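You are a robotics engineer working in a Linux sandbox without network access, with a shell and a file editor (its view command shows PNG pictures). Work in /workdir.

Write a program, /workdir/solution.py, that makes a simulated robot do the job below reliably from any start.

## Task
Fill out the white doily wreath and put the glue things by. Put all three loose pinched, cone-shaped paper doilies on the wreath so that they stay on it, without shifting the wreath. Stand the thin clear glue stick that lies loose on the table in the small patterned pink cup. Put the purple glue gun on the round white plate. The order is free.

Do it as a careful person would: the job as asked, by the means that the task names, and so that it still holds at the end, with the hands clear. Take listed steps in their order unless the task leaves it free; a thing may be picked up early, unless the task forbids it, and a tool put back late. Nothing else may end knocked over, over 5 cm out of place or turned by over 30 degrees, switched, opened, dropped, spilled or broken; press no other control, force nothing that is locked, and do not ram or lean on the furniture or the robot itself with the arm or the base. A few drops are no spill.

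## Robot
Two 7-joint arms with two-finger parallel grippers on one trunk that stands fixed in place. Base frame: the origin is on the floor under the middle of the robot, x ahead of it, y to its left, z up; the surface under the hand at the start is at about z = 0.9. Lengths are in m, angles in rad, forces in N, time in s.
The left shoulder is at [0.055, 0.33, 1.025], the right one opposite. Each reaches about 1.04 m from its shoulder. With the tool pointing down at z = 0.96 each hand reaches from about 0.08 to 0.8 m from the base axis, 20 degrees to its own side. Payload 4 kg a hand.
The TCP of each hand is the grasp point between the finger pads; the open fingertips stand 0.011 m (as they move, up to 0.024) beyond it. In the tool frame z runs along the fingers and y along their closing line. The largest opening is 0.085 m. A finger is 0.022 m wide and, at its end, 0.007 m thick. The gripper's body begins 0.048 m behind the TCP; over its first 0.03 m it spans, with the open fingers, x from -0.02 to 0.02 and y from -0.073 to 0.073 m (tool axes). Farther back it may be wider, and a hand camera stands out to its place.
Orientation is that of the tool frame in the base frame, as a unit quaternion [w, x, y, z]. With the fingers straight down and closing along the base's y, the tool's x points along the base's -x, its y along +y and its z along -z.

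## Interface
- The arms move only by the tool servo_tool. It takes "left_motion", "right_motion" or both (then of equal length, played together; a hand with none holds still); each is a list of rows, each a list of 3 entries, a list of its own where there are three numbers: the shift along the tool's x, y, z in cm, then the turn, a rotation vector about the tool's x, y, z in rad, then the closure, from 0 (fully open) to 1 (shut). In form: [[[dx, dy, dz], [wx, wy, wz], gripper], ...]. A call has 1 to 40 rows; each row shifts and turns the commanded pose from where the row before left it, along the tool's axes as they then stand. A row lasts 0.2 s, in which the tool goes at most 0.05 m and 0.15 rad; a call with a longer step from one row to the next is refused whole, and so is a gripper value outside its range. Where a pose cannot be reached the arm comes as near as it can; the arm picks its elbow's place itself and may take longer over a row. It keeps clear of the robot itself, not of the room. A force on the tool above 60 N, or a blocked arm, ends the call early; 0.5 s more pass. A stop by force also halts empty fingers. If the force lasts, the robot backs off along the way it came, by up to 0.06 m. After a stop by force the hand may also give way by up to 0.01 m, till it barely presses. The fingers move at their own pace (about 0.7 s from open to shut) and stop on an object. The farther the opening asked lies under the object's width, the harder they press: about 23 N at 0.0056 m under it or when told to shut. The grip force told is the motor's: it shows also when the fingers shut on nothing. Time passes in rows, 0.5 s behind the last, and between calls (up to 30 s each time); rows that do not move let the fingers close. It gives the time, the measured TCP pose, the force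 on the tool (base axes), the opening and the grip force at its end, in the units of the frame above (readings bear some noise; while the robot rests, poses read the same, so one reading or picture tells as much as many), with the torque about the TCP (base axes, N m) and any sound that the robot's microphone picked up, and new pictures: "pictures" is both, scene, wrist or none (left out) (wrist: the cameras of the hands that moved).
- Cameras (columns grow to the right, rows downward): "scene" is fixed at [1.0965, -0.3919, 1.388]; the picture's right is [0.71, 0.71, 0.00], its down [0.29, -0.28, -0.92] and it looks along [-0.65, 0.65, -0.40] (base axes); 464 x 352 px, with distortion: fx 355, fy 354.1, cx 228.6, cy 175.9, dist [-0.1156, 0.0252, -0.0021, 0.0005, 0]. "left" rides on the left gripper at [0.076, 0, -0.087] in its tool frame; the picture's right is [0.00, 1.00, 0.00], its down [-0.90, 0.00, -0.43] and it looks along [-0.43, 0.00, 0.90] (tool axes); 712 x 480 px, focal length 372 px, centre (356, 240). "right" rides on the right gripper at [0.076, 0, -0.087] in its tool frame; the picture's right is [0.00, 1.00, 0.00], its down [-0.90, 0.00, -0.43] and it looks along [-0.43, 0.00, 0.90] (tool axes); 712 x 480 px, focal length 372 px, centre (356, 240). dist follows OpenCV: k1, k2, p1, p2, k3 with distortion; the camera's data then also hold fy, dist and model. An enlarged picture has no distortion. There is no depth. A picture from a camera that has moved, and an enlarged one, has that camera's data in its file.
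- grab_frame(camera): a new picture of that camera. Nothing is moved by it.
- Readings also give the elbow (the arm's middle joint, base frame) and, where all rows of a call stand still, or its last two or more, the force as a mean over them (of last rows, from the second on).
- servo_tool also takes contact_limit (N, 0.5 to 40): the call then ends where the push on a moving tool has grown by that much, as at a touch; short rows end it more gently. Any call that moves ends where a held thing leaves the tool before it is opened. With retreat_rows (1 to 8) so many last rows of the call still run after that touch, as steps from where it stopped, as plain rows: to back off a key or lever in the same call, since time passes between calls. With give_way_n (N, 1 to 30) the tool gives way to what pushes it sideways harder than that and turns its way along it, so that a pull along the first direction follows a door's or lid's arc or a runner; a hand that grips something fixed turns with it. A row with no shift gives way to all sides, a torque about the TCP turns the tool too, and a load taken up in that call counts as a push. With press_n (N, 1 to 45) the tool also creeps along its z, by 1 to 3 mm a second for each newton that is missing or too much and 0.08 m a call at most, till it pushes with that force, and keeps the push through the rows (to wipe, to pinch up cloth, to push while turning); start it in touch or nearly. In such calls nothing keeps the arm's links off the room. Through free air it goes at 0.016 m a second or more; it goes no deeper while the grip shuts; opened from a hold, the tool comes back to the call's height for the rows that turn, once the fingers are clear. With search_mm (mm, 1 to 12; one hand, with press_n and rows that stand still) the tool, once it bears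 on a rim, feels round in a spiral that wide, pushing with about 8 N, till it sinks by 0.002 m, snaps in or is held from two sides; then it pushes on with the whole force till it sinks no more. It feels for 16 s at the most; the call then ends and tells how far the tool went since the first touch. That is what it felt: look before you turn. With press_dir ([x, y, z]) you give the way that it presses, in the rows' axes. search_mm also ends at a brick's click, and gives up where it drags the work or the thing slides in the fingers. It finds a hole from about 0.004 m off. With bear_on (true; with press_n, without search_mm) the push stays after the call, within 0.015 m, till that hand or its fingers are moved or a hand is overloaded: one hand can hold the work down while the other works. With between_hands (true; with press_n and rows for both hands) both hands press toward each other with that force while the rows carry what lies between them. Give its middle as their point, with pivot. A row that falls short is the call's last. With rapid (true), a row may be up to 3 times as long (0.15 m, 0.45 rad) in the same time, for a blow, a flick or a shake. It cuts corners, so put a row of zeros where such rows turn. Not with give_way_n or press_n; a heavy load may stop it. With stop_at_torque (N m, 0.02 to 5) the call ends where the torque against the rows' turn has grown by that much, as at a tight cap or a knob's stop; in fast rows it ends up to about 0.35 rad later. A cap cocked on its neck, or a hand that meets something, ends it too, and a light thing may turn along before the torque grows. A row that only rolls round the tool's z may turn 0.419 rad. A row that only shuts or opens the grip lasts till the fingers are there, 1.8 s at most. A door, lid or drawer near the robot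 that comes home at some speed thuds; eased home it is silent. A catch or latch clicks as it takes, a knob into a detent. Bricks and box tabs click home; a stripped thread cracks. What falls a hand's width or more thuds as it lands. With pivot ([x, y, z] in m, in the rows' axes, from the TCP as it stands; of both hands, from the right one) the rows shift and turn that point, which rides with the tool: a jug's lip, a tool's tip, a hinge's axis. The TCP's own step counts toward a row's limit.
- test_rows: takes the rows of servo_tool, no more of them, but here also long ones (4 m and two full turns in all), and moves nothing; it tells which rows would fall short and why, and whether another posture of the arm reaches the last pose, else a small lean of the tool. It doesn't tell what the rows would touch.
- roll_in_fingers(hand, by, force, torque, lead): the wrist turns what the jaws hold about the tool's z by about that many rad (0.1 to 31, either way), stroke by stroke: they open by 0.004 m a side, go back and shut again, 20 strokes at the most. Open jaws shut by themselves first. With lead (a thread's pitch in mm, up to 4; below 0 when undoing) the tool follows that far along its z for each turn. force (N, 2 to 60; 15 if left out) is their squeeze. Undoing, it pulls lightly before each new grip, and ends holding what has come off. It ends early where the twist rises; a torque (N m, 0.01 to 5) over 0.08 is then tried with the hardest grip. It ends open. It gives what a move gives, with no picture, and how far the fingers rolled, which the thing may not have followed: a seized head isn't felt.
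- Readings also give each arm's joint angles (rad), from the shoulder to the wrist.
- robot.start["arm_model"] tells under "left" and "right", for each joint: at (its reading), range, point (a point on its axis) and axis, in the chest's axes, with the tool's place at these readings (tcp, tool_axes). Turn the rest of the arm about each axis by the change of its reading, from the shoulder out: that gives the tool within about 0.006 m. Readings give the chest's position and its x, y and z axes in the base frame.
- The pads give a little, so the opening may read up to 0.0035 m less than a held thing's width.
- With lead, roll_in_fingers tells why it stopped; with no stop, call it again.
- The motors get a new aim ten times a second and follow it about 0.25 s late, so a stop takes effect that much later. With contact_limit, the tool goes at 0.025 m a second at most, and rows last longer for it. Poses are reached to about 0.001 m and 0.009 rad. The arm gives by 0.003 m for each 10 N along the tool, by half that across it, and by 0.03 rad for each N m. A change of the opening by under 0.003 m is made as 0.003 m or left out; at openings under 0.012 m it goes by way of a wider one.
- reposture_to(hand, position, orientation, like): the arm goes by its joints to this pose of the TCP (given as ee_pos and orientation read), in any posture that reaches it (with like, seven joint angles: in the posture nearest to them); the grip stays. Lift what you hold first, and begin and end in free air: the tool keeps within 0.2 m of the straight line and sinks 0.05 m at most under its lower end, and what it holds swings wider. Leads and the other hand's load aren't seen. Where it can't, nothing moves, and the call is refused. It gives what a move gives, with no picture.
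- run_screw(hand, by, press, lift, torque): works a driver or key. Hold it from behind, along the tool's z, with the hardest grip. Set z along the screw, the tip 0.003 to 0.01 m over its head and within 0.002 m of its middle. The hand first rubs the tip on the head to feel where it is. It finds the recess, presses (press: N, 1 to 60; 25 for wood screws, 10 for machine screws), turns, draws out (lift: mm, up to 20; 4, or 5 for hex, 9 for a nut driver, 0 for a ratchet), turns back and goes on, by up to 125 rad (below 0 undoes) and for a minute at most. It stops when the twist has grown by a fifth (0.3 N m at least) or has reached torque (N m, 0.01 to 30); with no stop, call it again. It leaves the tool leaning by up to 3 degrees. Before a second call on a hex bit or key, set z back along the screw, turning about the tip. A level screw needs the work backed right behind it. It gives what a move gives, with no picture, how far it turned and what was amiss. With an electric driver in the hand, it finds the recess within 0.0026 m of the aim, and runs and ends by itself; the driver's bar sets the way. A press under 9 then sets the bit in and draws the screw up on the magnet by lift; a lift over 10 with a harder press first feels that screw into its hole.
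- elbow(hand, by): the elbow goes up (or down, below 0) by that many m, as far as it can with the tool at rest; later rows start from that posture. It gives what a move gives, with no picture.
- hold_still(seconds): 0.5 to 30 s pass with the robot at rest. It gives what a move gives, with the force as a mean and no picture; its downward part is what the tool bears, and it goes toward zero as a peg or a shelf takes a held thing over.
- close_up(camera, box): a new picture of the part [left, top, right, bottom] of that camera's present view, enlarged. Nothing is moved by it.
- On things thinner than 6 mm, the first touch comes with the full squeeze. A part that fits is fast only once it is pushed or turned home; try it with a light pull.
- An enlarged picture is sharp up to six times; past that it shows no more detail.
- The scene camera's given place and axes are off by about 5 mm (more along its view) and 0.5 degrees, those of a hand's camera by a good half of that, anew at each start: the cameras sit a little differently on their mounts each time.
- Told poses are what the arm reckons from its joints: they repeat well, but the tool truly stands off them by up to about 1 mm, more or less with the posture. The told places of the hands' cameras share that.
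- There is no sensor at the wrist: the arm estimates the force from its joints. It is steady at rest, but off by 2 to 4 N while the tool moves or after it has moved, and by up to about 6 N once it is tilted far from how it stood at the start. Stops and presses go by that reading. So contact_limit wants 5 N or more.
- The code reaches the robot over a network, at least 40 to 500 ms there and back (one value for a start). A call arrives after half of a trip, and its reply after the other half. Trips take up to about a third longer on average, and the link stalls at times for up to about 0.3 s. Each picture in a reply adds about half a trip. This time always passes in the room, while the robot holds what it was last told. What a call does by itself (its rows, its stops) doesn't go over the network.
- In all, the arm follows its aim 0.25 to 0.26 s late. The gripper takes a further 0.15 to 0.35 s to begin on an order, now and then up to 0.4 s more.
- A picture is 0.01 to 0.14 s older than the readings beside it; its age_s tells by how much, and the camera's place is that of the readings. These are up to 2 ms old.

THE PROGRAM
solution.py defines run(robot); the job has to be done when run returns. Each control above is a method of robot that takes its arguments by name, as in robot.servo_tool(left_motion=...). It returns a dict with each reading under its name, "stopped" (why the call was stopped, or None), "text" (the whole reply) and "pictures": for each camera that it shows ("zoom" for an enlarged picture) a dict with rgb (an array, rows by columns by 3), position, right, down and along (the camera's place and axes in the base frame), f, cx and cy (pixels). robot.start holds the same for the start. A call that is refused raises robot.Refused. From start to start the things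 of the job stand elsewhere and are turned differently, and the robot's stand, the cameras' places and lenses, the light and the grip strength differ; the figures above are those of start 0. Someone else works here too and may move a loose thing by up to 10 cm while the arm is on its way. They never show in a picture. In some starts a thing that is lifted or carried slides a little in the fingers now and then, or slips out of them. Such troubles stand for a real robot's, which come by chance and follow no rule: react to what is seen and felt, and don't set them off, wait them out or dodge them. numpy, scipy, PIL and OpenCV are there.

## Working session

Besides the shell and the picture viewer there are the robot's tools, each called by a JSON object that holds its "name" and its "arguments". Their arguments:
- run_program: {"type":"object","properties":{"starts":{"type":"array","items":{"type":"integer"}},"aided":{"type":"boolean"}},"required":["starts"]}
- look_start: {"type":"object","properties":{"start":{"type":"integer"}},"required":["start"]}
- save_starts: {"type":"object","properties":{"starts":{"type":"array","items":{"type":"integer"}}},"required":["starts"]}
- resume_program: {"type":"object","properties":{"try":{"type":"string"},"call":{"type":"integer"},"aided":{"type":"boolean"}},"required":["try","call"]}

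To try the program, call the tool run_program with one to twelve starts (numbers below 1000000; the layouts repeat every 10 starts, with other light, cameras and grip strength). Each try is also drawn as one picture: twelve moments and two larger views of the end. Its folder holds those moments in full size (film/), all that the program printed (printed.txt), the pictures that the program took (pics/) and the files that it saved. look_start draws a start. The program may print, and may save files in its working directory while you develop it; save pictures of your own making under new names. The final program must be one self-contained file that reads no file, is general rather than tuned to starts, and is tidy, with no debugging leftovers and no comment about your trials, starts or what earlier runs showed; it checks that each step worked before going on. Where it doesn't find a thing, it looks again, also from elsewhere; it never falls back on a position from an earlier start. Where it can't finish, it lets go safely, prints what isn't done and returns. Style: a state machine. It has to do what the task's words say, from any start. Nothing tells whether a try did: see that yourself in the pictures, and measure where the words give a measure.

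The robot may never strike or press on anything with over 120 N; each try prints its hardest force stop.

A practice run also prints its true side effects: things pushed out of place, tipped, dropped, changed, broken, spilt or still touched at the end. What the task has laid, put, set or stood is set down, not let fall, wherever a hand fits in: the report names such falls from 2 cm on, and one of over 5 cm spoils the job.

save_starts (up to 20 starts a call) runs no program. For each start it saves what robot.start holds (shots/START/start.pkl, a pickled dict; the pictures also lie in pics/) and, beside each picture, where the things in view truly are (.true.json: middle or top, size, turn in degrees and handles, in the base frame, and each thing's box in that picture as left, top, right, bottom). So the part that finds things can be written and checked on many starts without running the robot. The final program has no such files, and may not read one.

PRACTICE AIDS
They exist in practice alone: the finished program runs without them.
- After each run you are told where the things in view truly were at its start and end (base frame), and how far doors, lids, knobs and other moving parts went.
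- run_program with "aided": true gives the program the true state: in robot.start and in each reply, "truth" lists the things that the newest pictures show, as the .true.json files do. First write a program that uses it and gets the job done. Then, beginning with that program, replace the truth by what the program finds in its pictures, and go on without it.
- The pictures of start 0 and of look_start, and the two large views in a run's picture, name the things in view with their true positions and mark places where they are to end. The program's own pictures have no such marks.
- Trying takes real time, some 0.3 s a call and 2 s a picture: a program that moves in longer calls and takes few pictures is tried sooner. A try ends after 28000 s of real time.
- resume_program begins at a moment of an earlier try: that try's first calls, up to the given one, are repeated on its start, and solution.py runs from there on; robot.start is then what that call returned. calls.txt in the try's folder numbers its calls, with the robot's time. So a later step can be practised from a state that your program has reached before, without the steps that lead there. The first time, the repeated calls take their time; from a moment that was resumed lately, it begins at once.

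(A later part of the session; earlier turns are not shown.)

```bash
cd /workdir && cat src/d_plan.py
```

```text
# ---------------------------------------------------------------- what is known of the table

def filled_ring(centre, inner, outer, height):
    x, y = np.mgrid[-outer:outer:0.003, -outer:outer:0.003].reshape(2, -1)
    keep = (np.hypot(x, y) >= inner) & (np.hypot(x, y) <= outer)
    return at_height(centre, TABLE + height) + np.column_stack([x, y, 0 * x])[keep]


def line(a, b, gap=0.01):
    return np.linspace(a, b, int(np.linalg.norm(b - a) / gap) + 2)


class Relief:
    """The heights of the things on the table, widened by a margin."""
    CELL, CORNER, SHAPE = 0.003, np.array([-0.3, -0.9]), np.array([540, 600])

    def __init__(self, points, margin=0.006):
        points = points[points[:, 2] > TABLE + 0.011]
        self.grid = np.zeros(self.SHAPE, np.float32)
        np.maximum.at(self.grid, self.index(points), points[:, 2])
        self.grid = cv2.dilate(self.grid, disc(round(margin / self.CELL)))

    def index(self, points):
        cells = np.clip(((points[..., :2] - self.CORNER) / self.CELL).astype(int), 0, self.SHAPE - 1)
        return cells[..., 0], cells[..., 1]

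    def under(self, points):
        return self.grid[self.index(points)]

    def clashes(self, points):
        return int((points[..., 2] < self.under(points) + 0.004).sum())

    def sunk(self, points):
        """How far the points would have to rise to clear the things and the table."""
        return float((np.maximum(self.under(points), TABLE) - points[:, 2]).max())


class World:
    """The newest sightings of the things, and points on all that stands on the table."""

    def __init__(self):
        self.sightings = {name: [] for name in ("wreath", "plate", "cup", "stick", "gun", "doily")}
        self.cloud = np.empty((0, 3))
        self.bare_wreath = None
        (left, near), (right, far) = WORK_AREA + [[-0.02], [0.02]]
        self.grid = np.mgrid[left:right:0.015, near:far:0.015, TABLE:TABLE + 1].reshape(3, -1).T
        self.is_table = np.zeros(len(self.grid), bool)

    def place(self, name):
        return self.sightings[name][0].centre if self.sightings[name] else None

    def absorb(self, scan):
        """Take in a scan, and tell what it shows by name."""
        new = crowded(thin_out(scan.points, 0.003, 2), 0.009, 5)
        self.cloud = thin_out(np.vstack([self.cloud[scan.not_seen_through(self.cloud)], new]), 0.003)
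        picture = scan.references[0]
        self.is_table |= picture.sample(picture.top, self.grid)
        plate = find_plate(picture)
        found = {"wreath": find_wreath(scan), "plate": plate, "cup": find_cup(picture), "gun": find_gun(scan),
                 "stick": find_stick(picture, plate.centre if plate else self.place("plate"))}
        found = {name: [thing] if thing and in_work_area(thing.centre) else [] for name, thing in found.items()}
        self.sightings.update({name: things for name, things in found.items() if things})
        for stick in found["stick"]:
            self.cloud = away_from(stick.points, self.cloud, 0.008)
        found["doily"] = find_doilies(scan, self.explains(scan.points))
        self.sightings["doily"] = found["doily"] + [
            old for old in self.sightings["doily"]
            if not picture.sample(picture.wood, old.centre)
            and all(apart(old.centre, new.centre) > 0.06 for new in found["doily"])]
        return found

    def explains(self, points):
        """Which of the points belong to the wreath, the plate, the cup or the gun."""
        known = np.zeros(len(points), bool)
        if self.sightings["wreath"]:
            wreath = self.place("wreath")
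            known = apart(points, wreath) < WREATH_RADIUS
            if self.bare_wreath is not None:
                known &= Relief(wreath + self.bare_wreath, margin=0.015).under(points) > 0
        for name, radius, top in (("plate", PLATE_RADIUS, PLATE_HEIGHT), ("cup", CUP_RADIUS + 0.005, STICK_LENGTH),
                                  ("gun", GUN_RADIUS, GUN_HEIGHT)):
            if self.sightings[name]:
                known |= (apart(points, self.place(name)) < radius + 0.005) & (points[:, 2] < TABLE + top + 0.008)
        return known

    def doilies_on_wreath(self, scan):
        """What has come since the first close look at the wreath: the lumps on it, and one in its hole or None."""
        wreath, points = self.place("wreath"), thin_out(scan.points, 0.003, 2)
        points = points[apart(points, wreath) < WREATH_RADIUS]
        if self.bare_wreath is None:
            self.bare_wreath = np.vstack([points, filled_ring(wreath, *RING_SHAPE),
                                          filled_ring(wreath, 0, RING_RADIUS, 0.02)]) - wreath
        before = Relief(wreath + self.bare_wreath, margin=0.009).under(points)
        new = points[(before > 0) & (points[:, 2] > np.maximum(before + 0.008, TABLE + 0.04))]
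        lump = lambda part: SimpleNamespace(centre=at_height(part.mean(0), TABLE), points=part)
        radius = apart(new, wreath)
        sunk = lump(new[radius < HOLE_RADIUS]) if (radius < HOLE_RADIUS - 0.02).sum() > 110 else None
        laid, rest = [], new[radius > RING_SHAPE[0]]
        while len(rest):
            crowd = cKDTree(rest[:, :2]).query_ball_point(rest[:, :2], 0.045, return_length=True)
            if DEBUG: print('   on wreath', len(rest), crowd.max(), rest[crowd.argmax()] - wreath, 'hole', (radius < 0.06).sum())
            if crowd.max() < 150:
                break
            laid.append(lump(rest[apart(rest, rest[crowd.argmax()]) < 0.06]))
            rest = rest[apart(rest, laid[-1].centre) > 0.075]
        return laid, sunk

    def forget(self, name, place):
        self.sightings[name] = [thing for thing in self.sightings[name] if apart(thing.centre, place) > 0.01]

    def relief(self, without=None, margin=0.006):
        """Plain white things give few points, so their shapes are filled in.  without: points to leave out."""
        cloud = self.cloud if without is None else away_from(without, self.cloud, 0.015)
        shapes = {"plate": (0, PLATE_RADIUS, PLATE_HEIGHT), "cup": (0, CUP_RADIUS + 0.004, CUP_HEIGHT + 0.002),
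                  "wreath": RING_SHAPE}
        parts = [filled_ring(self.place(name), *shape) for name, shape in shapes.items() if self.sightings[name]]
        if self.bare_wreath is not None and self.sightings["wreath"]:
            parts.append(self.place("wreath") + self.bare_wreath)
        return Relief(np.vstack([cloud, *parts]), margin)


# ---------------------------------------------------------------- planning grasps

def slanted_grasp(model, relief, centre, along):
    """The easiest grasp at an end of the lying stick, leant so that it can then be stood up; or None."""
    grasps = []
    for outward in (along, -along):
        R = leaning_frame(bearing(outward), SLANT)
        p = centre - (STICK_LENGTH / 2 - STICK_BUTT) * outward - R @ PAD_CORNER
        ease = model.ease((p, R), (p + 0.12 * UP, R))
        if ease > 0.15 and not relief.clashes(p + hand_points(STICK_OPENING) @ R.T):
            grasps.append((ease, p, R))
    ends = centre + np.outer([-1, 1], along) * STICK_LENGTH / 2
    if not grasps or relief.clashes(line(*ends, 0.004)):
        return None
    return max(grasps, key=lambda grasp: grasp[0])


def turning_grasps(model, relief, roomy, stick):
    """Grasps from above on the lying stick as (position, frame, opening), those with most room first."""
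    grasps = []
    for forward, lean in product((stick.along, -stick.along), np.radians([0, 22, -22])):
        R = leaning_frame(bearing(forward), lean)
        p = stick.centre - R @ [-HALF_PAD * np.sign(lean), 0, FINGERTIP]
        if model.ease((p, R), (p + 0.12 * UP, R)) < 0.1:
            continue
        for opening, offset in product((STICK_OPENING, 0.021), np.linspace(-0.044, 0.044, 12)):
            hand = p + offset * forward + hand_points(opening) @ R.T
            cost = (10 * relief.clashes(hand) + 0.3 * roomy.clashes(hand) + abs(offset) / 0.04
                    + 3 * abs(lean) + 40 * (opening < STICK_OPENING))
            grasps.append((cost, p + offset * forward, R, opening))
    return [grasp[1:] for grasp in sorted(grasps, key=lambda grasp: grasp[0])]


def way_out(relief, stick, hand):
    """The shortest slide that frees the stick from what overhangs it, and takes the hand into nothing."""
    for length, direction in product(np.arange(0, 0.1, 0.006), circle(1, 16)):
        rubs = np.array([[relief.clashes(points + shift) for points in (stick.points, hand)]
                         for shift in line(np.zeros(3), length * direction, 0.005)])
        if rubs[-1, 0] == 0 and np.diff(rubs, axis=0).max() <= 0:
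            return length * direction
    return np.zeros(3)


def plan_turning(model, world, stick):
    """A grasp, its opening, the way out, and a pose that lays the stick down so that a slanted grasp fits."""
    relief, roomy = world.relief(), world.relief(margin=0.015)
    unfit = away_from(stick.points, world.grid[~world.is_table], 0.015)
    places = away_from(unfit, np.vstack([stick.centre, world.grid]), STICK_LENGTH / 2 + 0.015)
    room = filled_ring(np.zeros(3), 0, STICK_LENGTH / 2, 0)[::7] * [1, 1, 0]
    places = [place for place in places[np.argsort(apart(places, stick.centre))] if not roomy.clashes(place + room)]

    @lru_cache
    def good_turns(place):
        """The turns after which a slanted grasp fits the stick lying there, best first."""
        grasps = [(slanted_grasp(model, roomy, np.array(place), rotation(angle * UP) @ stick.along), angle)
                  for angle in np.radians(np.arange(-120, 121, 15))]
        ranked = sorted((0.01 * abs(angle) - min(grasp[0], 0.3), angle) for grasp, angle in grasps if grasp)
        return [rotation(angle * UP) for cost, angle in ranked if cost < -0.2]

    for (p, R, opening), place in product(turning_grasps(model, relief, roomy, stick)[:8], places[:80:2]):
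        for spin in good_turns(tuple(place)):
            p1, R1 = place + spin @ (p - stick.centre), spin @ R
            if (model.ease((p1, R1), (p1 + 0.08 * UP, R1)) > 0.18 and model.ease((p, R), (p1, R1)) > 0.05
                    and not roomy.clashes(p1 + hand_points(STICK_OPENING) @ R1.T)):
                return (p, R), opening, way_out(relief, stick, p + hand_points(0.008) @ R.T), (p1, R1)
    raise Setback("there is no room to turn the stick")


def lowered_into(relief, cup, R, tip):
    """The place of the TCP with the stick's tip (from the TCP) just over the cup's floor and the fingers clear."""
    p = cup + (CUP_FLOOR + 0.004) * UP - tip
    return p + max(relief.sunk(p + hand_points(0.022) @ R.T) + 0.003, 0) * UP


def plan_standing(model, relief, cup, grip, along, sides):
    """The easiest pose in which the held stick stands in the cup, and the bearing of its camera side."""
    tip, best = grip + (STICK_LENGTH - STICK_BUTT) * along, (0.03, None)
    for tilt, side in product(np.radians([0, 8, -8]), sides):
        R = leaning_frame(side, tilt - np.arctan2(along[0], along[2]))
        p = lowered_into(relief, cup, R, R @ tip)
        ease = model.ease((p, R), (p + OVER_CUP, R), (p + WELL_OVER_CUP, R)) - 2 * abs(tilt)
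        if ease > best[0] and (p + R @ tip)[2] < TABLE + CUP_FLOOR + 0.017:
            best = ease, (p, R, side)
    if best[1] is None:
        raise Setback("the stick cannot be stood in the cup as it is held")
    return best[1]


def side_view(model, target, side):
    """The easiest pose from which a camera sees the plane through target with that bearing."""
    poses = []
    for angle in np.radians([90, -90, 70, -70, 110, -110]):
        for lean in np.radians([-20, -10]):
            R = leaning_frame(side + angle, lean)
            p = target - R @ (CAMERA + 0.37 * CAMERA_AXIS)
            poses.append((min(model.ease((p, R)), 0.2) + 0.1 * abs(np.sin(angle)) - 0.1 * lean, p, R))
    return max(poses, key=lambda pose: pose[0])[1:]


def pinches(relief, doily):
    """Ways to take the doily's upper edge, and nothing else, between the pads: (position, frame, opening)."""
    points = crowded(doily.points, 0.007, 8)
    top = points[:, 2].max()
    crest = points[(points[:, 2] > Relief(points).under(points) - 0.005) & (points[:, 2] > top - 0.035)]
    seeds = thin_out(crest, 0.011)
    ground = np.maximum(relief.under(seeds[:, None] + circle(0.012, 8)).max(1), TABLE)
    hemmed_in = (relief.under(seeds[:, None] + circle(0.032, 16)) > seeds[:, 2:] - BITE - 0.012).mean(1)
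    points = points[points[:, 2] > seeds[:, 2].min() - BITE - 0.012].astype(np.float32)
    offsets = points - seeds[:, None].astype(np.float32)
    tilts, ranked = np.radians([0, 15, -15, 30, -30, 45, -45]), []
    for azimuth, roll, lean in product(np.radians(np.arange(0, 180, 15)), tilts[:5], tilts):
        R = leaning_frame(azimuth, lean) @ rotation([roll, 0, 0])
        x, y, z = np.moveaxis(offsets @ R.astype(np.float32), -1, 0)
        strip = np.abs(x) < HALF_PAD + 0.002
        edge = np.where(strip & (np.abs(y) < 0.012), z, 0).min(1)
        for opening, cost in ((0.042, 0), (0.08, 4)):
            floor = ground + 0.004 + HALF_PAD * abs(R[2, 0]) + (opening / 2 + 0.008) * abs(R[2, 1])
            tip = np.minimum(edge + BITE, (floor - seeds[:, 2]) / R[2, 2])
            between = strip & (z < tip[:, None]) & (np.abs(y) < opening / 2 + 0.014)
            count = np.maximum(between.sum(1), 1)
            mean = lambda a: (a * between).sum(1) / count
            middle = mean(y)
            off = np.abs(y - middle[:, None])
            in_the_way = (strip & (z < tip[:, None] + 0.003) & (off > opening / 2 - 0.006)
                          & (off < opening / 2 + 0.014)).sum(1)
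            p = seeds + np.outer(middle, R[:, 1]) + np.outer(tip - FINGERTIP, R[:, 2])
            score = (3 * np.minimum(count / 110, 1) - np.sqrt(mean(off ** 2)) / 0.002 - np.abs(mean(x)) / 0.003
                     - 0.4 * in_the_way - (edge + BITE - tip) / 0.006 - apart(p, doily.centre) / 0.025
                     - (top - p[:, 2]) / 0.015 - 2.5 * (roll ** 2 + lean ** 2) - 16 * hemmed_in - cost)
            ranked += [(score[k], p[k], R, opening) for k in np.argsort(-score)[:3]]
    ranked.sort(key=lambda pinch: -pinch[0])
    for score, p, R, opening in ranked[:700]:
        if DEBUG: doily.score = score
        yield p, R, opening
        yield p, R * [-1, -1, 1], opening


def wreath_spots(relief, wreath, taken, source):
    """Places just outside the ring for the next doily, best first: well supported, and leaving room for the rest."""
    spots = wreath + circle(LAYING_RADIUS)
    footprint = filled_ring(np.zeros(3), 0, 0.05, 0)
    level = np.clip((relief.under(spots[:, None] + footprint) - TABLE - 0.04) / 0.05, 0, 1).mean(1)
    worth = level - 0.3 * apart(spots, source)
    free = [k for k in np.argsort(-worth) if all(apart(spots[k], other.centre) > SPACING for other in taken)]
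    roomy = [group for group in combinations(free, max(DOILIES - len(taken), 1))
             if all(apart(spots[a], spots[b]) > SPACING for a, b in combinations(group, 2))]
    group = max(roomy, key=lambda group: worth[list(group)].sum(), default=[])
    if DEBUG: print('   worth', np.round(worth, 2), [int(g) for g in group])
    return spots[sorted(group, key=lambda k: -apart(spots[k], source)) + free[:8]]


def layings(relief, doily, p, R, wreath, spots):
    """Poses that rest the doily so held on one of the spots, each with a place to come down from.

    Lifted paper swings under the fingers.  It is best turned so that the swing runs along the ring,
    and comes down at a slant that undoes the swing.
    """
    swing = at_height(p + 0.012 * R[:, 2] - doily.centre, 0)
    foot = max(doily.points[:, 2].max() - 0.08 - TABLE, 0)
    for spot in spots:
        across_ring = lambda angle: abs(unit(spot - wreath) @ rotation(angle * UP) @ swing)
        for angle in sorted(np.radians(np.arange(-100, 101, 20)), key=lambda a: across_ring(a) / 0.012 + abs(a)):
            spin = rotation(angle * UP)
            laid = spot + (doily.points - doily.centre) @ spin.T
            lift = np.clip(np.percentile(relief.under(laid) - laid[:, 2], 92), 0.068 - foot / 2, 0.105)
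            rest, slant = spot + spin @ (p - doily.centre) + lift * UP, 0.04 * UP - 1.3 * spin @ swing
            if DEBUG: doily.spot, doily.angle, doily.across = spot, angle, across_ring(angle)
            if relief.clashes(laid + lift * UP + slant) < 0.05 * len(laid):
                yield rest, spin @ R, rest + slant


def plan_doily(model, relief, doily, wreath, spots):
    """A pinch, its opening, and a way to lay the doily so held; or None."""
    for p, R, opening in pinches(relief, doily):
        paper, hand = (doily.points - p) @ R, hand_points(opening)
        crushed = sum(((paper > lo - 0.003) & (paper < hi + 0.003)).all(1).sum() for lo, hi in hand_boxes(opening))
        if (crushed > 6 or relief.clashes(p + hand @ R.T)
                or model.ease((p, R), (p - STANDOFF * R[:, 2], R), (p + 0.14 * UP, R)) < 0.12):
            continue
        for p1, R1, above in layings(relief, doily, p, R, wreath, spots):
            if (not relief.clashes(p1 + hand @ R1.T - 0.008 * UP)
                    and model.ease((p1, R1), (above + 0.03 * UP, R1), (p1 - 0.08 * R1[:, 2], R1), (p, R)) > 0.12):
                return (p, R), opening, (p1, R1, above)
    return None


def gun_grasps(gun):
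    """Grasps from above across a part of the body with even sides and no trigger by it, best first."""
    chart = Chart(at_height(gun.centre, gun.top - 0.015), 0.11, 0.001)
    bodies = [ndimage.binary_fill_holes(shrunk(grown(picture.purple, 5), 5)) for picture in gun.pictures]
    rows, ranked = np.arange(chart.n)[:, None], []
    for angle in np.radians(np.arange(0, 180, 3)):
        turned = chart.turned(angle)
        body = np.mean([turned.lay(*pair) for pair in zip(gun.pictures, bodies)], 0) > 0.6
        other = np.min([turned.lay(picture, picture.pale) for picture in gun.pictures], 0) > 0.5
        low, high = body.argmax(0), chart.n - 1 - body[::-1].argmax(0)
        beside = (other & ~grown(body, 3) & (rows > low - 15) & (rows < high + 15)).sum(0)
        for column in range(12, chart.n - 12, 3):
            pad = slice(column - 12, column + 13)
            width = (high[pad].max() - low[pad].min()) * chart.cell
            if width < 0.055:
                middle = (low[pad] + high[pad]) / 2
                p = turned.points((high[pad].max() + low[pad].min()) / 2, column)
                cost = (apart(p, gun.centre) / 0.01 + middle.std() / 0.5 + (high[pad] - low[pad]).std() / 3
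                        + width / 0.005 + min(beside[pad].sum() / 15, 8))
                ranked.append((cost, at_height(p, max(gun.top - 0.018, TABLE + FINGERTIP + 0.002)), angle, width))
    for _, p, angle, width in sorted(ranked, key=lambda grasp: grasp[0])[:150]:
        for opening in (min(width + 0.034, MAX_OPENING), width + 0.018):
            yield p, [leaning_frame(side, 0.0) for side in (angle, angle + np.pi)], opening


def plan_gun(model, relief, gun, plate):
    """A grasp, and the pose in which the gun so held rests on the middle of the plate."""
    for p, frames, opening in gun_grasps(gun):
        hand = hand_points(opening)
        for angle, R in product(np.radians([0, 25, -25, 50, -50]), frames):
            spin = rotation(angle * UP)
            p1, R1 = plate + spin @ (p - gun.centre) + PLATE_FLOOR * UP, spin @ R
            if (not relief.clashes(p + 0.018 * UP * (p[2] < TABLE + 0.04) + hand @ R.T)
                    and model.ease((p, R), (p + 0.1 * UP, R), (p1, R1), (p1 + 0.1 * UP, R1)) > 0.15):
                return (p, R), opening, (p1, R1)
    raise Setback("no grasp on the gun is in reach")
```

```bash
cd /workdir && ls runs/021_start76 runs/021_start76/film && cut -c1-220 runs/021_start76/calls.txt | head -120
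```

```text
runs/021_start76:
calls.txt
film
film.png
pics
printed.txt
solution.py

runs/021_start76/film:
00_0s.png
01_35s.png
02_66s.png
03_91s.png
04_126s.png
05_164s.png
06_218s.png
07_276s.png
08_345s.png
09_435s.png
10_542s.png
11_637s.png
1 4.5 s reposture_to
2 13.1 s reposture_to
3 14.8 s servo_tool
4 16.3 s servo_tool
5 17.8 s servo_tool
6 19.9 s servo_tool
7 21.6 s servo_tool
8 23.1 s servo_tool
9 27.7 s servo_tool
10 29.2 s servo_tool
11 30.7 s servo_tool
12 35.0 s servo_tool
13 36.5 s servo_tool
14 38.0 s servo_tool
15 42.4 s servo_tool
16 43.9 s servo_tool
17 45.5 s servo_tool
18 54.1 s servo_tool
19 56.4 s servo_tool
20 58.6 s servo_tool
21 59.9 s servo_tool
22 61.8 s servo_tool
23 62.9 s servo_tool
24 66.0 s servo_tool
25 67.3 s servo_tool
26 68.8 s servo_tool
27 70.1 s servo_tool
28 71.6 s servo_tool
29 73.4 s servo_tool
30 75.3 s servo_tool
31 80.0 s reposture_to
32 84.0 s servo_tool
33 85.7 s servo_tool
34 87.2 s servo_tool
35 91.4 s servo_tool
36 92.9 s servo_tool
37 94.4 s servo_tool
38 101.6 s servo_tool
39 103.9 s servo_tool
40 106.1 s servo_tool
41 107.4 s servo_tool
42 109.3 s servo_tool
43 110.8 s servo_tool
44 119.3 s servo_tool
45 123.4 s servo_tool
46 125.5 s servo_tool
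47 125.9 s grab_frame
48 127.3 s servo_tool
49 134.6 s servo_tool
50 136.1 s servo_tool
51 138.0 s servo_tool
52 139.4 s servo_tool
53 147.5 s reposture_to
54 153.6 s servo_tool
55 155.3 s servo_tool
56 157.0 s servo_tool
57 163.7 s servo_tool
58 165.2 s servo_tool
59 166.8 s servo_tool
60 173.0 s servo_tool
61 174.5 s servo_tool
62 176.0 s servo_tool
63 177.5 s servo_tool
64 179.2 s servo_tool
65 180.7 s servo_tool
66 188.7 s servo_tool
67 191.0 s servo_tool
68 193.2 s servo_tool
69 195.2 s servo_tool
70 203.4 s servo_tool
71 206.1 s servo_tool
72 207.8 s servo_tool
73 209.5 s servo_tool
74 213.1 s servo_tool
75 217.8 s reposture_to
76 221.9 s servo_tool
77 223.4 s servo_tool
78 224.9 s servo_tool
79 231.0 s servo_tool
80 232.7 s servo_tool
81 234.2 s servo_tool
82 235.8 s servo_tool
83 237.3 s servo_tool
84 238.8 s servo_tool
85 245.1 s servo_tool
86 247.4 s servo_tool
87 249.6 s servo_tool
88 251.7 s servo_tool
89 260.6 s servo_tool
90 262.1 s servo_tool
91 264.9 s servo_tool
92 266.6 s servo_tool
93 268.2 s servo_tool
94 269.9 s servo_tool
95 276.1 s reposture_to
96 280.2 s servo_tool
97 281.9 s servo_tool
98 283.4 s servo_tool
99 289.0 s servo_tool
100 290.5 s servo_tool
101 292.0 s servo_tool
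102 293.6 s servo_tool
103 295.2 s servo_tool
104 296.7 s servo_tool
105 306.4 s servo_tool
106 308.8 s servo_tool
107 310.7 s servo_tool
108 312.6 s servo_tool
109 319.5 s servo_tool
110 323.8 s servo_tool
111 325.5 s servo_tool
112 327.4 s servo_tool
113 331.3 s servo_tool
114 341.2 s reposture_to
115 345.4 s servo_tool
116 347.0 s servo_tool
117 348.5 s servo_tool
118 352.9 s servo_tool
119 355.2 s servo_tool
120 356.7 s servo_tool
```

View /workdir/runs/021_start76/film.png

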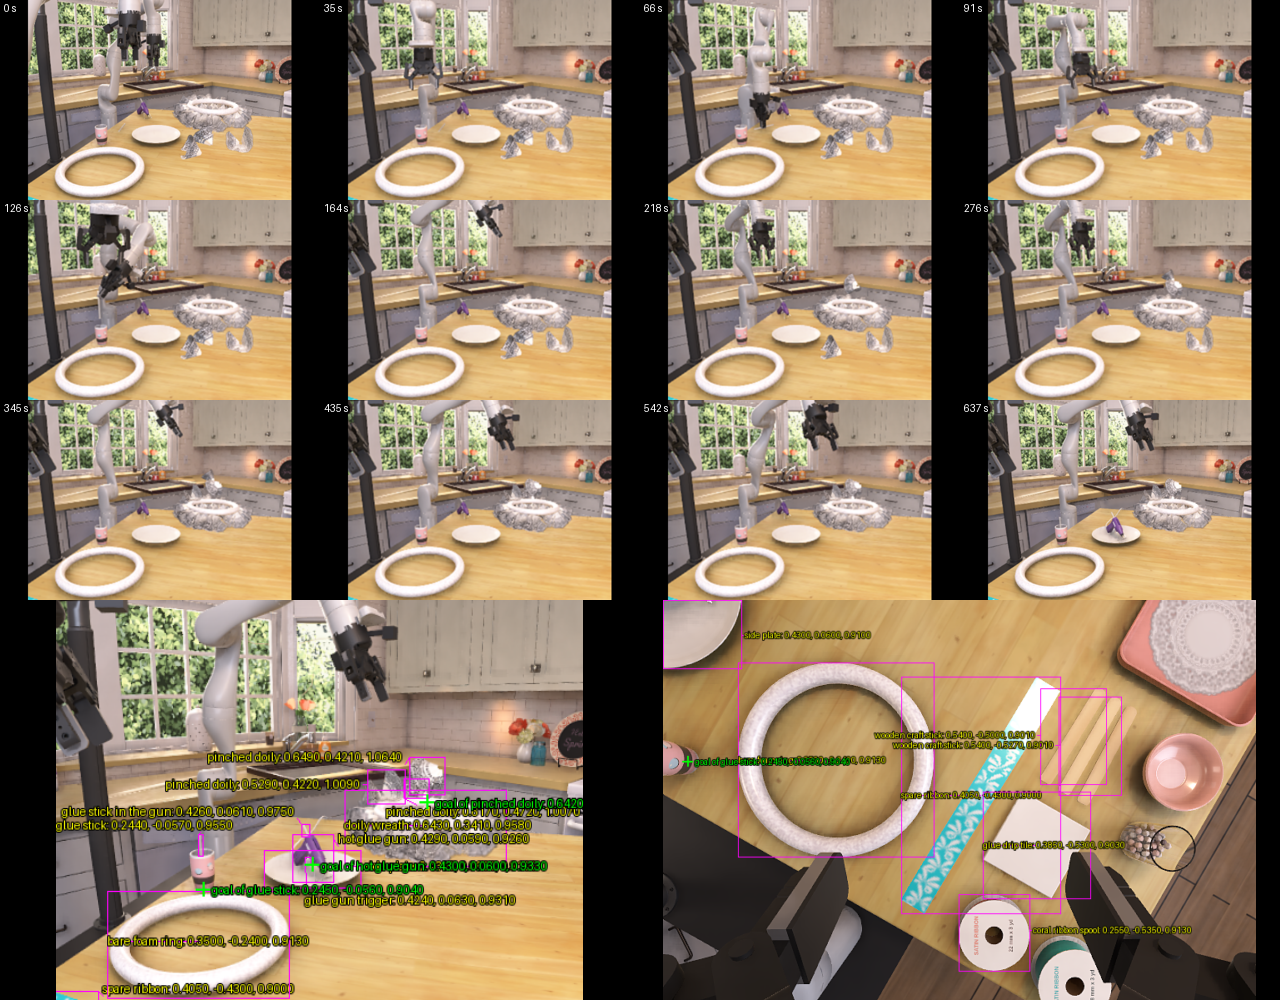

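```bash
cd /workdir && cat dev/lab.py && cat tmp/z9.py && ls runs/021_start76/pics | grep png | tr '\n' ' ' && cat runs/021_start76/pics/$(ls runs/021_start76/pics | grep json | sed -n 40p) && echo && sed -n 120,230p runs/021_start76/calls.txt | awk '{printf "%s:%s%s ", $1, $2, ($4=="servo_tool"?"":"("$4")")}'; echo; awk '{printf "%s:%s%s ", $1, $2, ($4=="servo_tool"?"":"("$4")")}' runs/021_start78/calls.txt
```

```text
"""offline helpers: exec the sources into one namespace"""
import glob, json, sys, time, os
import numpy as np, cv2
np.set_printoptions(precision=4, suppress=True, linewidth=170)
sys.path.insert(0,'/workdir/dev')
for _f in sorted(glob.glob('/workdir/src/*.py')):
    exec(compile(open(_f).read(), _f, 'exec'))
from vis import cmap, plot3
def raw(path):
    d=json.load(open(path+'.json')); d['rgb']=cv2.imread(path+'.png')[:,:,::-1].copy(); return d
def pose_of(d):
    right,down,along=(np.array(d[k]) for k in ('right','down','along'))
    x=-0.903*down-0.43*along; z=-0.43*down+0.903*along
    u,_,v=np.linalg.svd(np.column_stack([x,right,z])); R=u@v
    return np.array(d['position'])-R@CAMERA,R
def pic(path,opening=0.085,**k):
    d=raw(path); p,R=pose_of(d); return Picture(d,p,R,opening,**k)
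def pics(run,nums,opening=0.085,cam='left'):
    return [pic(f'/workdir/runs/{run}/pics/{n:03d}_{cam}',opening) for n in nums]
def bgr(p): return p.rgb[:,:,::-1].copy()
def grey(a): return cv2.cvtColor(np.clip(np.asarray(a,np.float32)*255,0,255).astype(np.uint8),cv2.COLOR_GRAY2BGR)
def sheet(ims,cols,scale=1.0,out='/workdir/tmp/m.png'):
    ims=[cv2.resize(i,None,fx=scale,fy=scale,interpolation=cv2.INTER_AREA if scale<1 else cv2.INTER_NEAREST) if scale!=1 else i for i in ims]
    h=max(i.shape[0] for i in ims); w=max(i.shape[1] for i in ims); rows=(len(ims)+cols-1)//cols
    M=np.zeros((rows*h,cols*w,3),np.uint8)
    for k,i in enumerate(ims): M[k//cols*h:k//cols*h+i.shape[0],k%cols*w:k%cols*w+i.shape[1]]=i
    cv2.imwrite(out,M)
def classes(p):
    im=np.zeros(p.rgb.shape,np.uint8); im[p.wood]=(40,110,160); im[p.pale]=(220,220,220); im[p.pink]=(120,120,255); im[p.purple]=(200,0,160); return im
import pickle
class Run:
    def __init__(s,name):
        s.dir=f'/workdir/runs/{name}'; s.calls=pickle.load(open(s.dir+'/calls.pkl','rb'))
        s.files={}; last={}
        for k,(n,kw,r) in enumerate(s.calls):
            if isinstance(r,dict):
                if 'left_orientation' in r: last=r
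                else: s.calls[k]=(n,kw,{**last,'stopped':None,**r})
        for f in glob.glob(s.dir+'/pics/*.json'):
            if f.endswith('true.json'): continue
            d=json.load(open(f)); s.files.setdefault((os.path.basename(f)[4:-5],tuple(np.round(d['position'],4))),[]).append(f[:-5])
    def file(s,k,cam='left'):
        d=s.calls[k][2]['pictures'][cam]
        c=sorted(s.files[(cam,tuple(np.round(d['position'],4)))],key=lambda f:abs(int(os.path.basename(f)[:3])-k-1))
        return c[0]
    def reply(s,k):
        r=dict(s.calls[k][2]); r['pictures']={c:dict(d,rgb=cv2.imread(s.file(k,c)+'.png')[:,:,::-1].copy()) for c,d in r['pictures'].items()}
        return r
    def pic(s,k,cam='left'):
        r=s.reply(k)
        return Picture(r['pictures'][cam],np.array(r[cam+'_ee_pos']),from_quaternion(r[cam+'_orientation']),r[cam+'_grip_width'])
    def scan(s,*ks): return Scan([s.pic(k) for k in ks])
    def show(s,a,b,hand='left'):
        for k in range(a,b+1):
            n,kw,r=s.calls[k]
            if isinstance(r,str): print(k,n,'REFUSED',r[:80]); continue
            R=from_quaternion(r[hand+'_orientation'])
            print(k,n[:6],len(kw.get(hand+'_motion',[])),'t%.0f'%r['t'],np.round(r[hand+'_ee_pos'],4),'z',np.round(R[:,2],2),'x',np.round(R[:,0],2),'w',r[hand+'_grip_width'],'F',r[hand+'_contact_force'],list(r['pictures']),(r.get('stopped') or '')[:40], r.get('sound') or r.get('sounds') or '')
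import re
def marks(r,w): return [int(re.search(r'#(\d+)',l)[1]) for l in open(r.dir+'/log.txt').read().splitlines() if '] #' in l and w in l]
def _pic(s,k,cam='left'):
    if not hasattr(s,'mount'):
        m=[l for l in open(s.dir+'/log.txt') if l.startswith('mount')]
        s.mount=np.array(m[0].split('[')[1].split(']')[0].split(),float) if m else np.zeros(3)
    r=s.reply(k)
    return Picture(r['pictures'][cam],np.array(r[cam+'_ee_pos']),from_quaternion(r[cam+'_orientation']),r[cam+'_grip_width'],s.mount*(cam=='left'))
Run.pic=_pic
exec(open('/workdir/dev/lab.py').read())
R='019_start48'
model=Kinematics(Run('018_start38').calls[0][2],'left')
d=raw(f'/workdir/runs/{R}/pics/006_left'); mount=mount_error(pics(R,(4,5,6)),*pose_of(d),0.085); print(mount)
if not os.path.exists('/workdir/tmp/z9.pkl'):
    S={}
    for g in ((7,9,10),(11,13,14),(133,135,136),(137,138,139,140,141,143),(151,153,154),(155,156,157,158,159,160),(171,172,173),(174,175,176,177,179,180)):
        S[g[0]]=Scan([pic(f'/workdir/runs/{R}/pics/{n:03d}_left',mount=mount) for n in g])
    pickle.dump(S,open('/workdir/tmp/z9.pkl','wb'))
S=pickle.load(open('/workdir/tmp/z9.pkl','rb'))
w=World(); ims=[]
for k,s in S.items():
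    f=w.absorb(s)
    if k in (133,151,171,190): laid,sunk=w.doilies_on_wreath(s)
    if k in (137,155,174):
        p=s.pictures[0]; im=bgr(p)
        for d in f['doily']:
            if len(d.points)<900: continue
            relief=w.relief(without=d.points); wreath=w.place('wreath')
            DEBUG=True
            import io,contextlib
            with contextlib.redirect_stdout(io.StringIO()): plan=plan_doily(model,relief,d,wreath,wreath_spots(relief,wreath,laid,d.centre))
            DEBUG=False
            if plan is None: print(k,d.centre,None); continue
            (g,F),o,_=plan
            others=np.vstack([x.points for x in f['doily'] if x is not d])
            print(k,d.centre,'plan',g,F[:,1],F[:,2],o,'score %.1f'%d.score,'gap %.3f'%cKDTree(others).query(g+0.012*F[:,2])[0])
000_left.png 000_right.png 000_scene.png 004_left.png 005_left.png 006_left.png 007_left.png 009_left.png 010_left.png 011_left.png 013_left.png 014_left.png 015_left.png 017_left.png 018_left.png 019_left.png 021_left.png 022_left.png 023_left.png 027_left.png 042_left.png 043_left.png 045_left.png 046_left.png 048_left.png 049_left.png 050_left.png 054_left.png 060_right.png 062_right.png 072_left.png 073_left.png 075_left.png 076_left.png 078_left.png 079_left.png 080_left.png 082_left.png 083_left.png 084_left.png 085_left.png 086_left.png 087_left.png 089_left.png 092_left.png 100_left.png 101_left.png 102_left.png 103_left.png 105_left.png 106_left.png 107_left.png 108_left.png 109_left.png 110_left.png 112_left.png 117_left.png 124_left.png 125_left.png 126_left.png 127_left.png 128_left.png 129_left.png 131_left.png 132_left.png 133_left.png 134_left.png 135_left.png 139_left.png 146_left.png 148_left.png 149_left.png 150_left.png 151_left.png 152_left.png 153_left.png 154_left.png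 155_left.png 156_left.png 158_left.png 164_left.png 165_left.png 166_left.png 167_left.png 168_left.png 169_left.png 170_left.png 171_left.png 172_left.png 174_left.png 175_left.png 176_left.png 177_left.png 178_left.png 179_left.png 180_left.png 181_left.png 183_left.png 184_left.png 185_left.png 186_left.png 189_left.png 190_left.png 191_left.png 192_left.png 194_left.png 195_left.png 196_left.png 197_left.png 198_left.png 199_left.png 200_left.png 201_left.png 202_left.png 203_left.png 205_left.png 206_left.png 207_left.png 208_left.png 209_left.png 210_left.png 211_left.png 214_left.png 215_left.png 217_left.png 218_left.png 219_left.png 220_left.png 221_left.png 222_left.png 223_left.png 224_left.png 225_left.png 226_left.png 227_left.png 229_left.png 230_left.png 231_left.png 232_left.png 233_left.png 234_left.png 235_left.png 236_left.png 239_left.png 240_left.png 242_left.png 243_left.png 244_left.png 245_left.png 246_left.png 248_left.png 250_left.png 255_left.png 256_left.png 257_left.png 258_left.png 259_left.png 260_left.png 261_left.png 262_left.png 263_left.png 264_left.png 265_left.png 266_left.png {"position": [0.601, 0.0484, 1.1897], "right": [-0.4393, -0.8983, 0.0033], "down": [-0.8833, 0.4326, 0.1806], "along": [-0.1636, 0.0764, -0.9836], "f": 372.5, "cx": 356.0, "cy": 240.0, "age_s": 0.035}
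120:356.7 121:358.4 122:360.6 123:362.3 124:370.3 125:372.6 126:375.0 127:376.7 128:380.8 129:390.2(reposture_to) 130:394.3 131:396.0 132:397.5 133:401.3 134:402.8 135:404.3 136:409.1 137:410.6 138:412.4 139:417.0 140:418.5 141:420.9 142:425.8 143:427.7 144:429.2 145:433.4 146:435.0 147:436.5 148:440.0 149:441.5 150:443.0 151:447.8 152:450.7(reposture_to) 153:454.2 154:455.9 155:457.4 156:461.6 157:463.1 158:464.8 159:469.5 160:471.1 161:472.5 162:477.2 163:478.7 164:480.2 165:484.9 166:486.6 167:488.1 168:492.2 169:493.8 170:495.3 171:498.8 172:500.3 173:501.8 174:505.9 175:508.1(reposture_to) 176:511.7 177:513.2 178:514.7 179:518.9 180:520.4 181:521.9 182:526.6 183:528.3 184:529.9 185:534.5 186:536.0 187:537.7 188:542.4 189:544.0 190:545.5 191:549.9 192:551.6 193:553.1 194:556.6 195:558.4 196:559.9 197:564.7 198:567.6(reposture_to) 199:570.5 200:572.1 201:573.6 202:578.3 203:579.8 204:581.3 205:586.2 206:591.7 207:592.1(grab_frame) 208:594.0 209:599.5 210:603.5 211:605.1 212:607.0 213:610.2 214:611.7 215:613.2 216:616.8 217:618.3 218:619.8 219:624.5 220:626.0 221:627.5 222:632.8 223:634.8 224:636.3 
1:4.6(reposture_to) 2:13.3(reposture_to) 3:15.0 4:16.4 5:17.8 6:19.8 7:21.2 8:22.6 9:27.0 10:28.4 11:29.9 12:33.6 13:35.0 14:36.4 15:40.4 16:41.8 17:43.5 18:51.5 19:53.7 20:55.7 21:56.9 22:58.7 23:59.8 24:62.8 25:64.0 26:65.4 27:66.9 28:68.3 29:70.3 30:72.1 31:76.9(reposture_to) 32:80.5 33:82.1 34:83.7 35:87.5 36:89.0 37:90.4 38:97.8 39:100.0 40:102.2 41:103.4 42:105.2 43:106.6 44:114.7 45:118.9 46:120.9 47:121.2(grab_frame) 48:122.5 49:129.7 50:131.1 51:133.0 52:134.2 53:142.7(reposture_to) 54:148.7 55:150.1 56:151.5 57:157.7 58:159.1 59:160.5 60:166.1 61:167.5 62:168.9 63:170.4 64:171.8 65:173.3 66:181.4 67:183.6 68:186.1 69:188.2 70:196.3 71:198.9 72:207.7 73:210.5 74:212.1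 75:213.3 76:214.6 77:218.0 78:223.4(reposture_to) 79:227.5 80:229.2 81:230.6 82:236.4 83:238.0 84:239.5 85:240.9 86:242.3 87:243.8 88:251.2 89:253.4 90:255.7 91:257.8 92:266.0 93:269.9 94:271.5 95:273.4 96:277.8 97:279.5 98:280.9 99:286.6 100:288.2 101:289.8 102:291.3 103:292.6 104:294.1 105:303.6 106:305.8 107:307.6 108:309.5 109:317.2 110:322.2 111:323.8 112:325.7 113:332.7 114:334.1 115:335.5 116:339.9 117:341.5 118:343.0 119:344.7 120:346.2 121:347.5 122:353.0 123:355.2 124:357.5 125:359.4 126:363.4 127:368.6 128:370.1 129:371.9 130:375.1 131:381.5(reposture_to) 132:385.6 133:387.0 134:388.5 135:392.9 136:394.3 137:395.8 138:400.4 139:401.8 140:403.2 141:407.5 142:413.0 143:413.3(grab_frame) 144:415.1 145:421.1 146:424.8 147:426.4 148:428.2 149:431.3 150:432.9 151:434.4 152:437.8 153:439.2 154:441.4 155:446.5 156:447.9 157:449.5 158:454.7 159:456.2 160:457.6 
```

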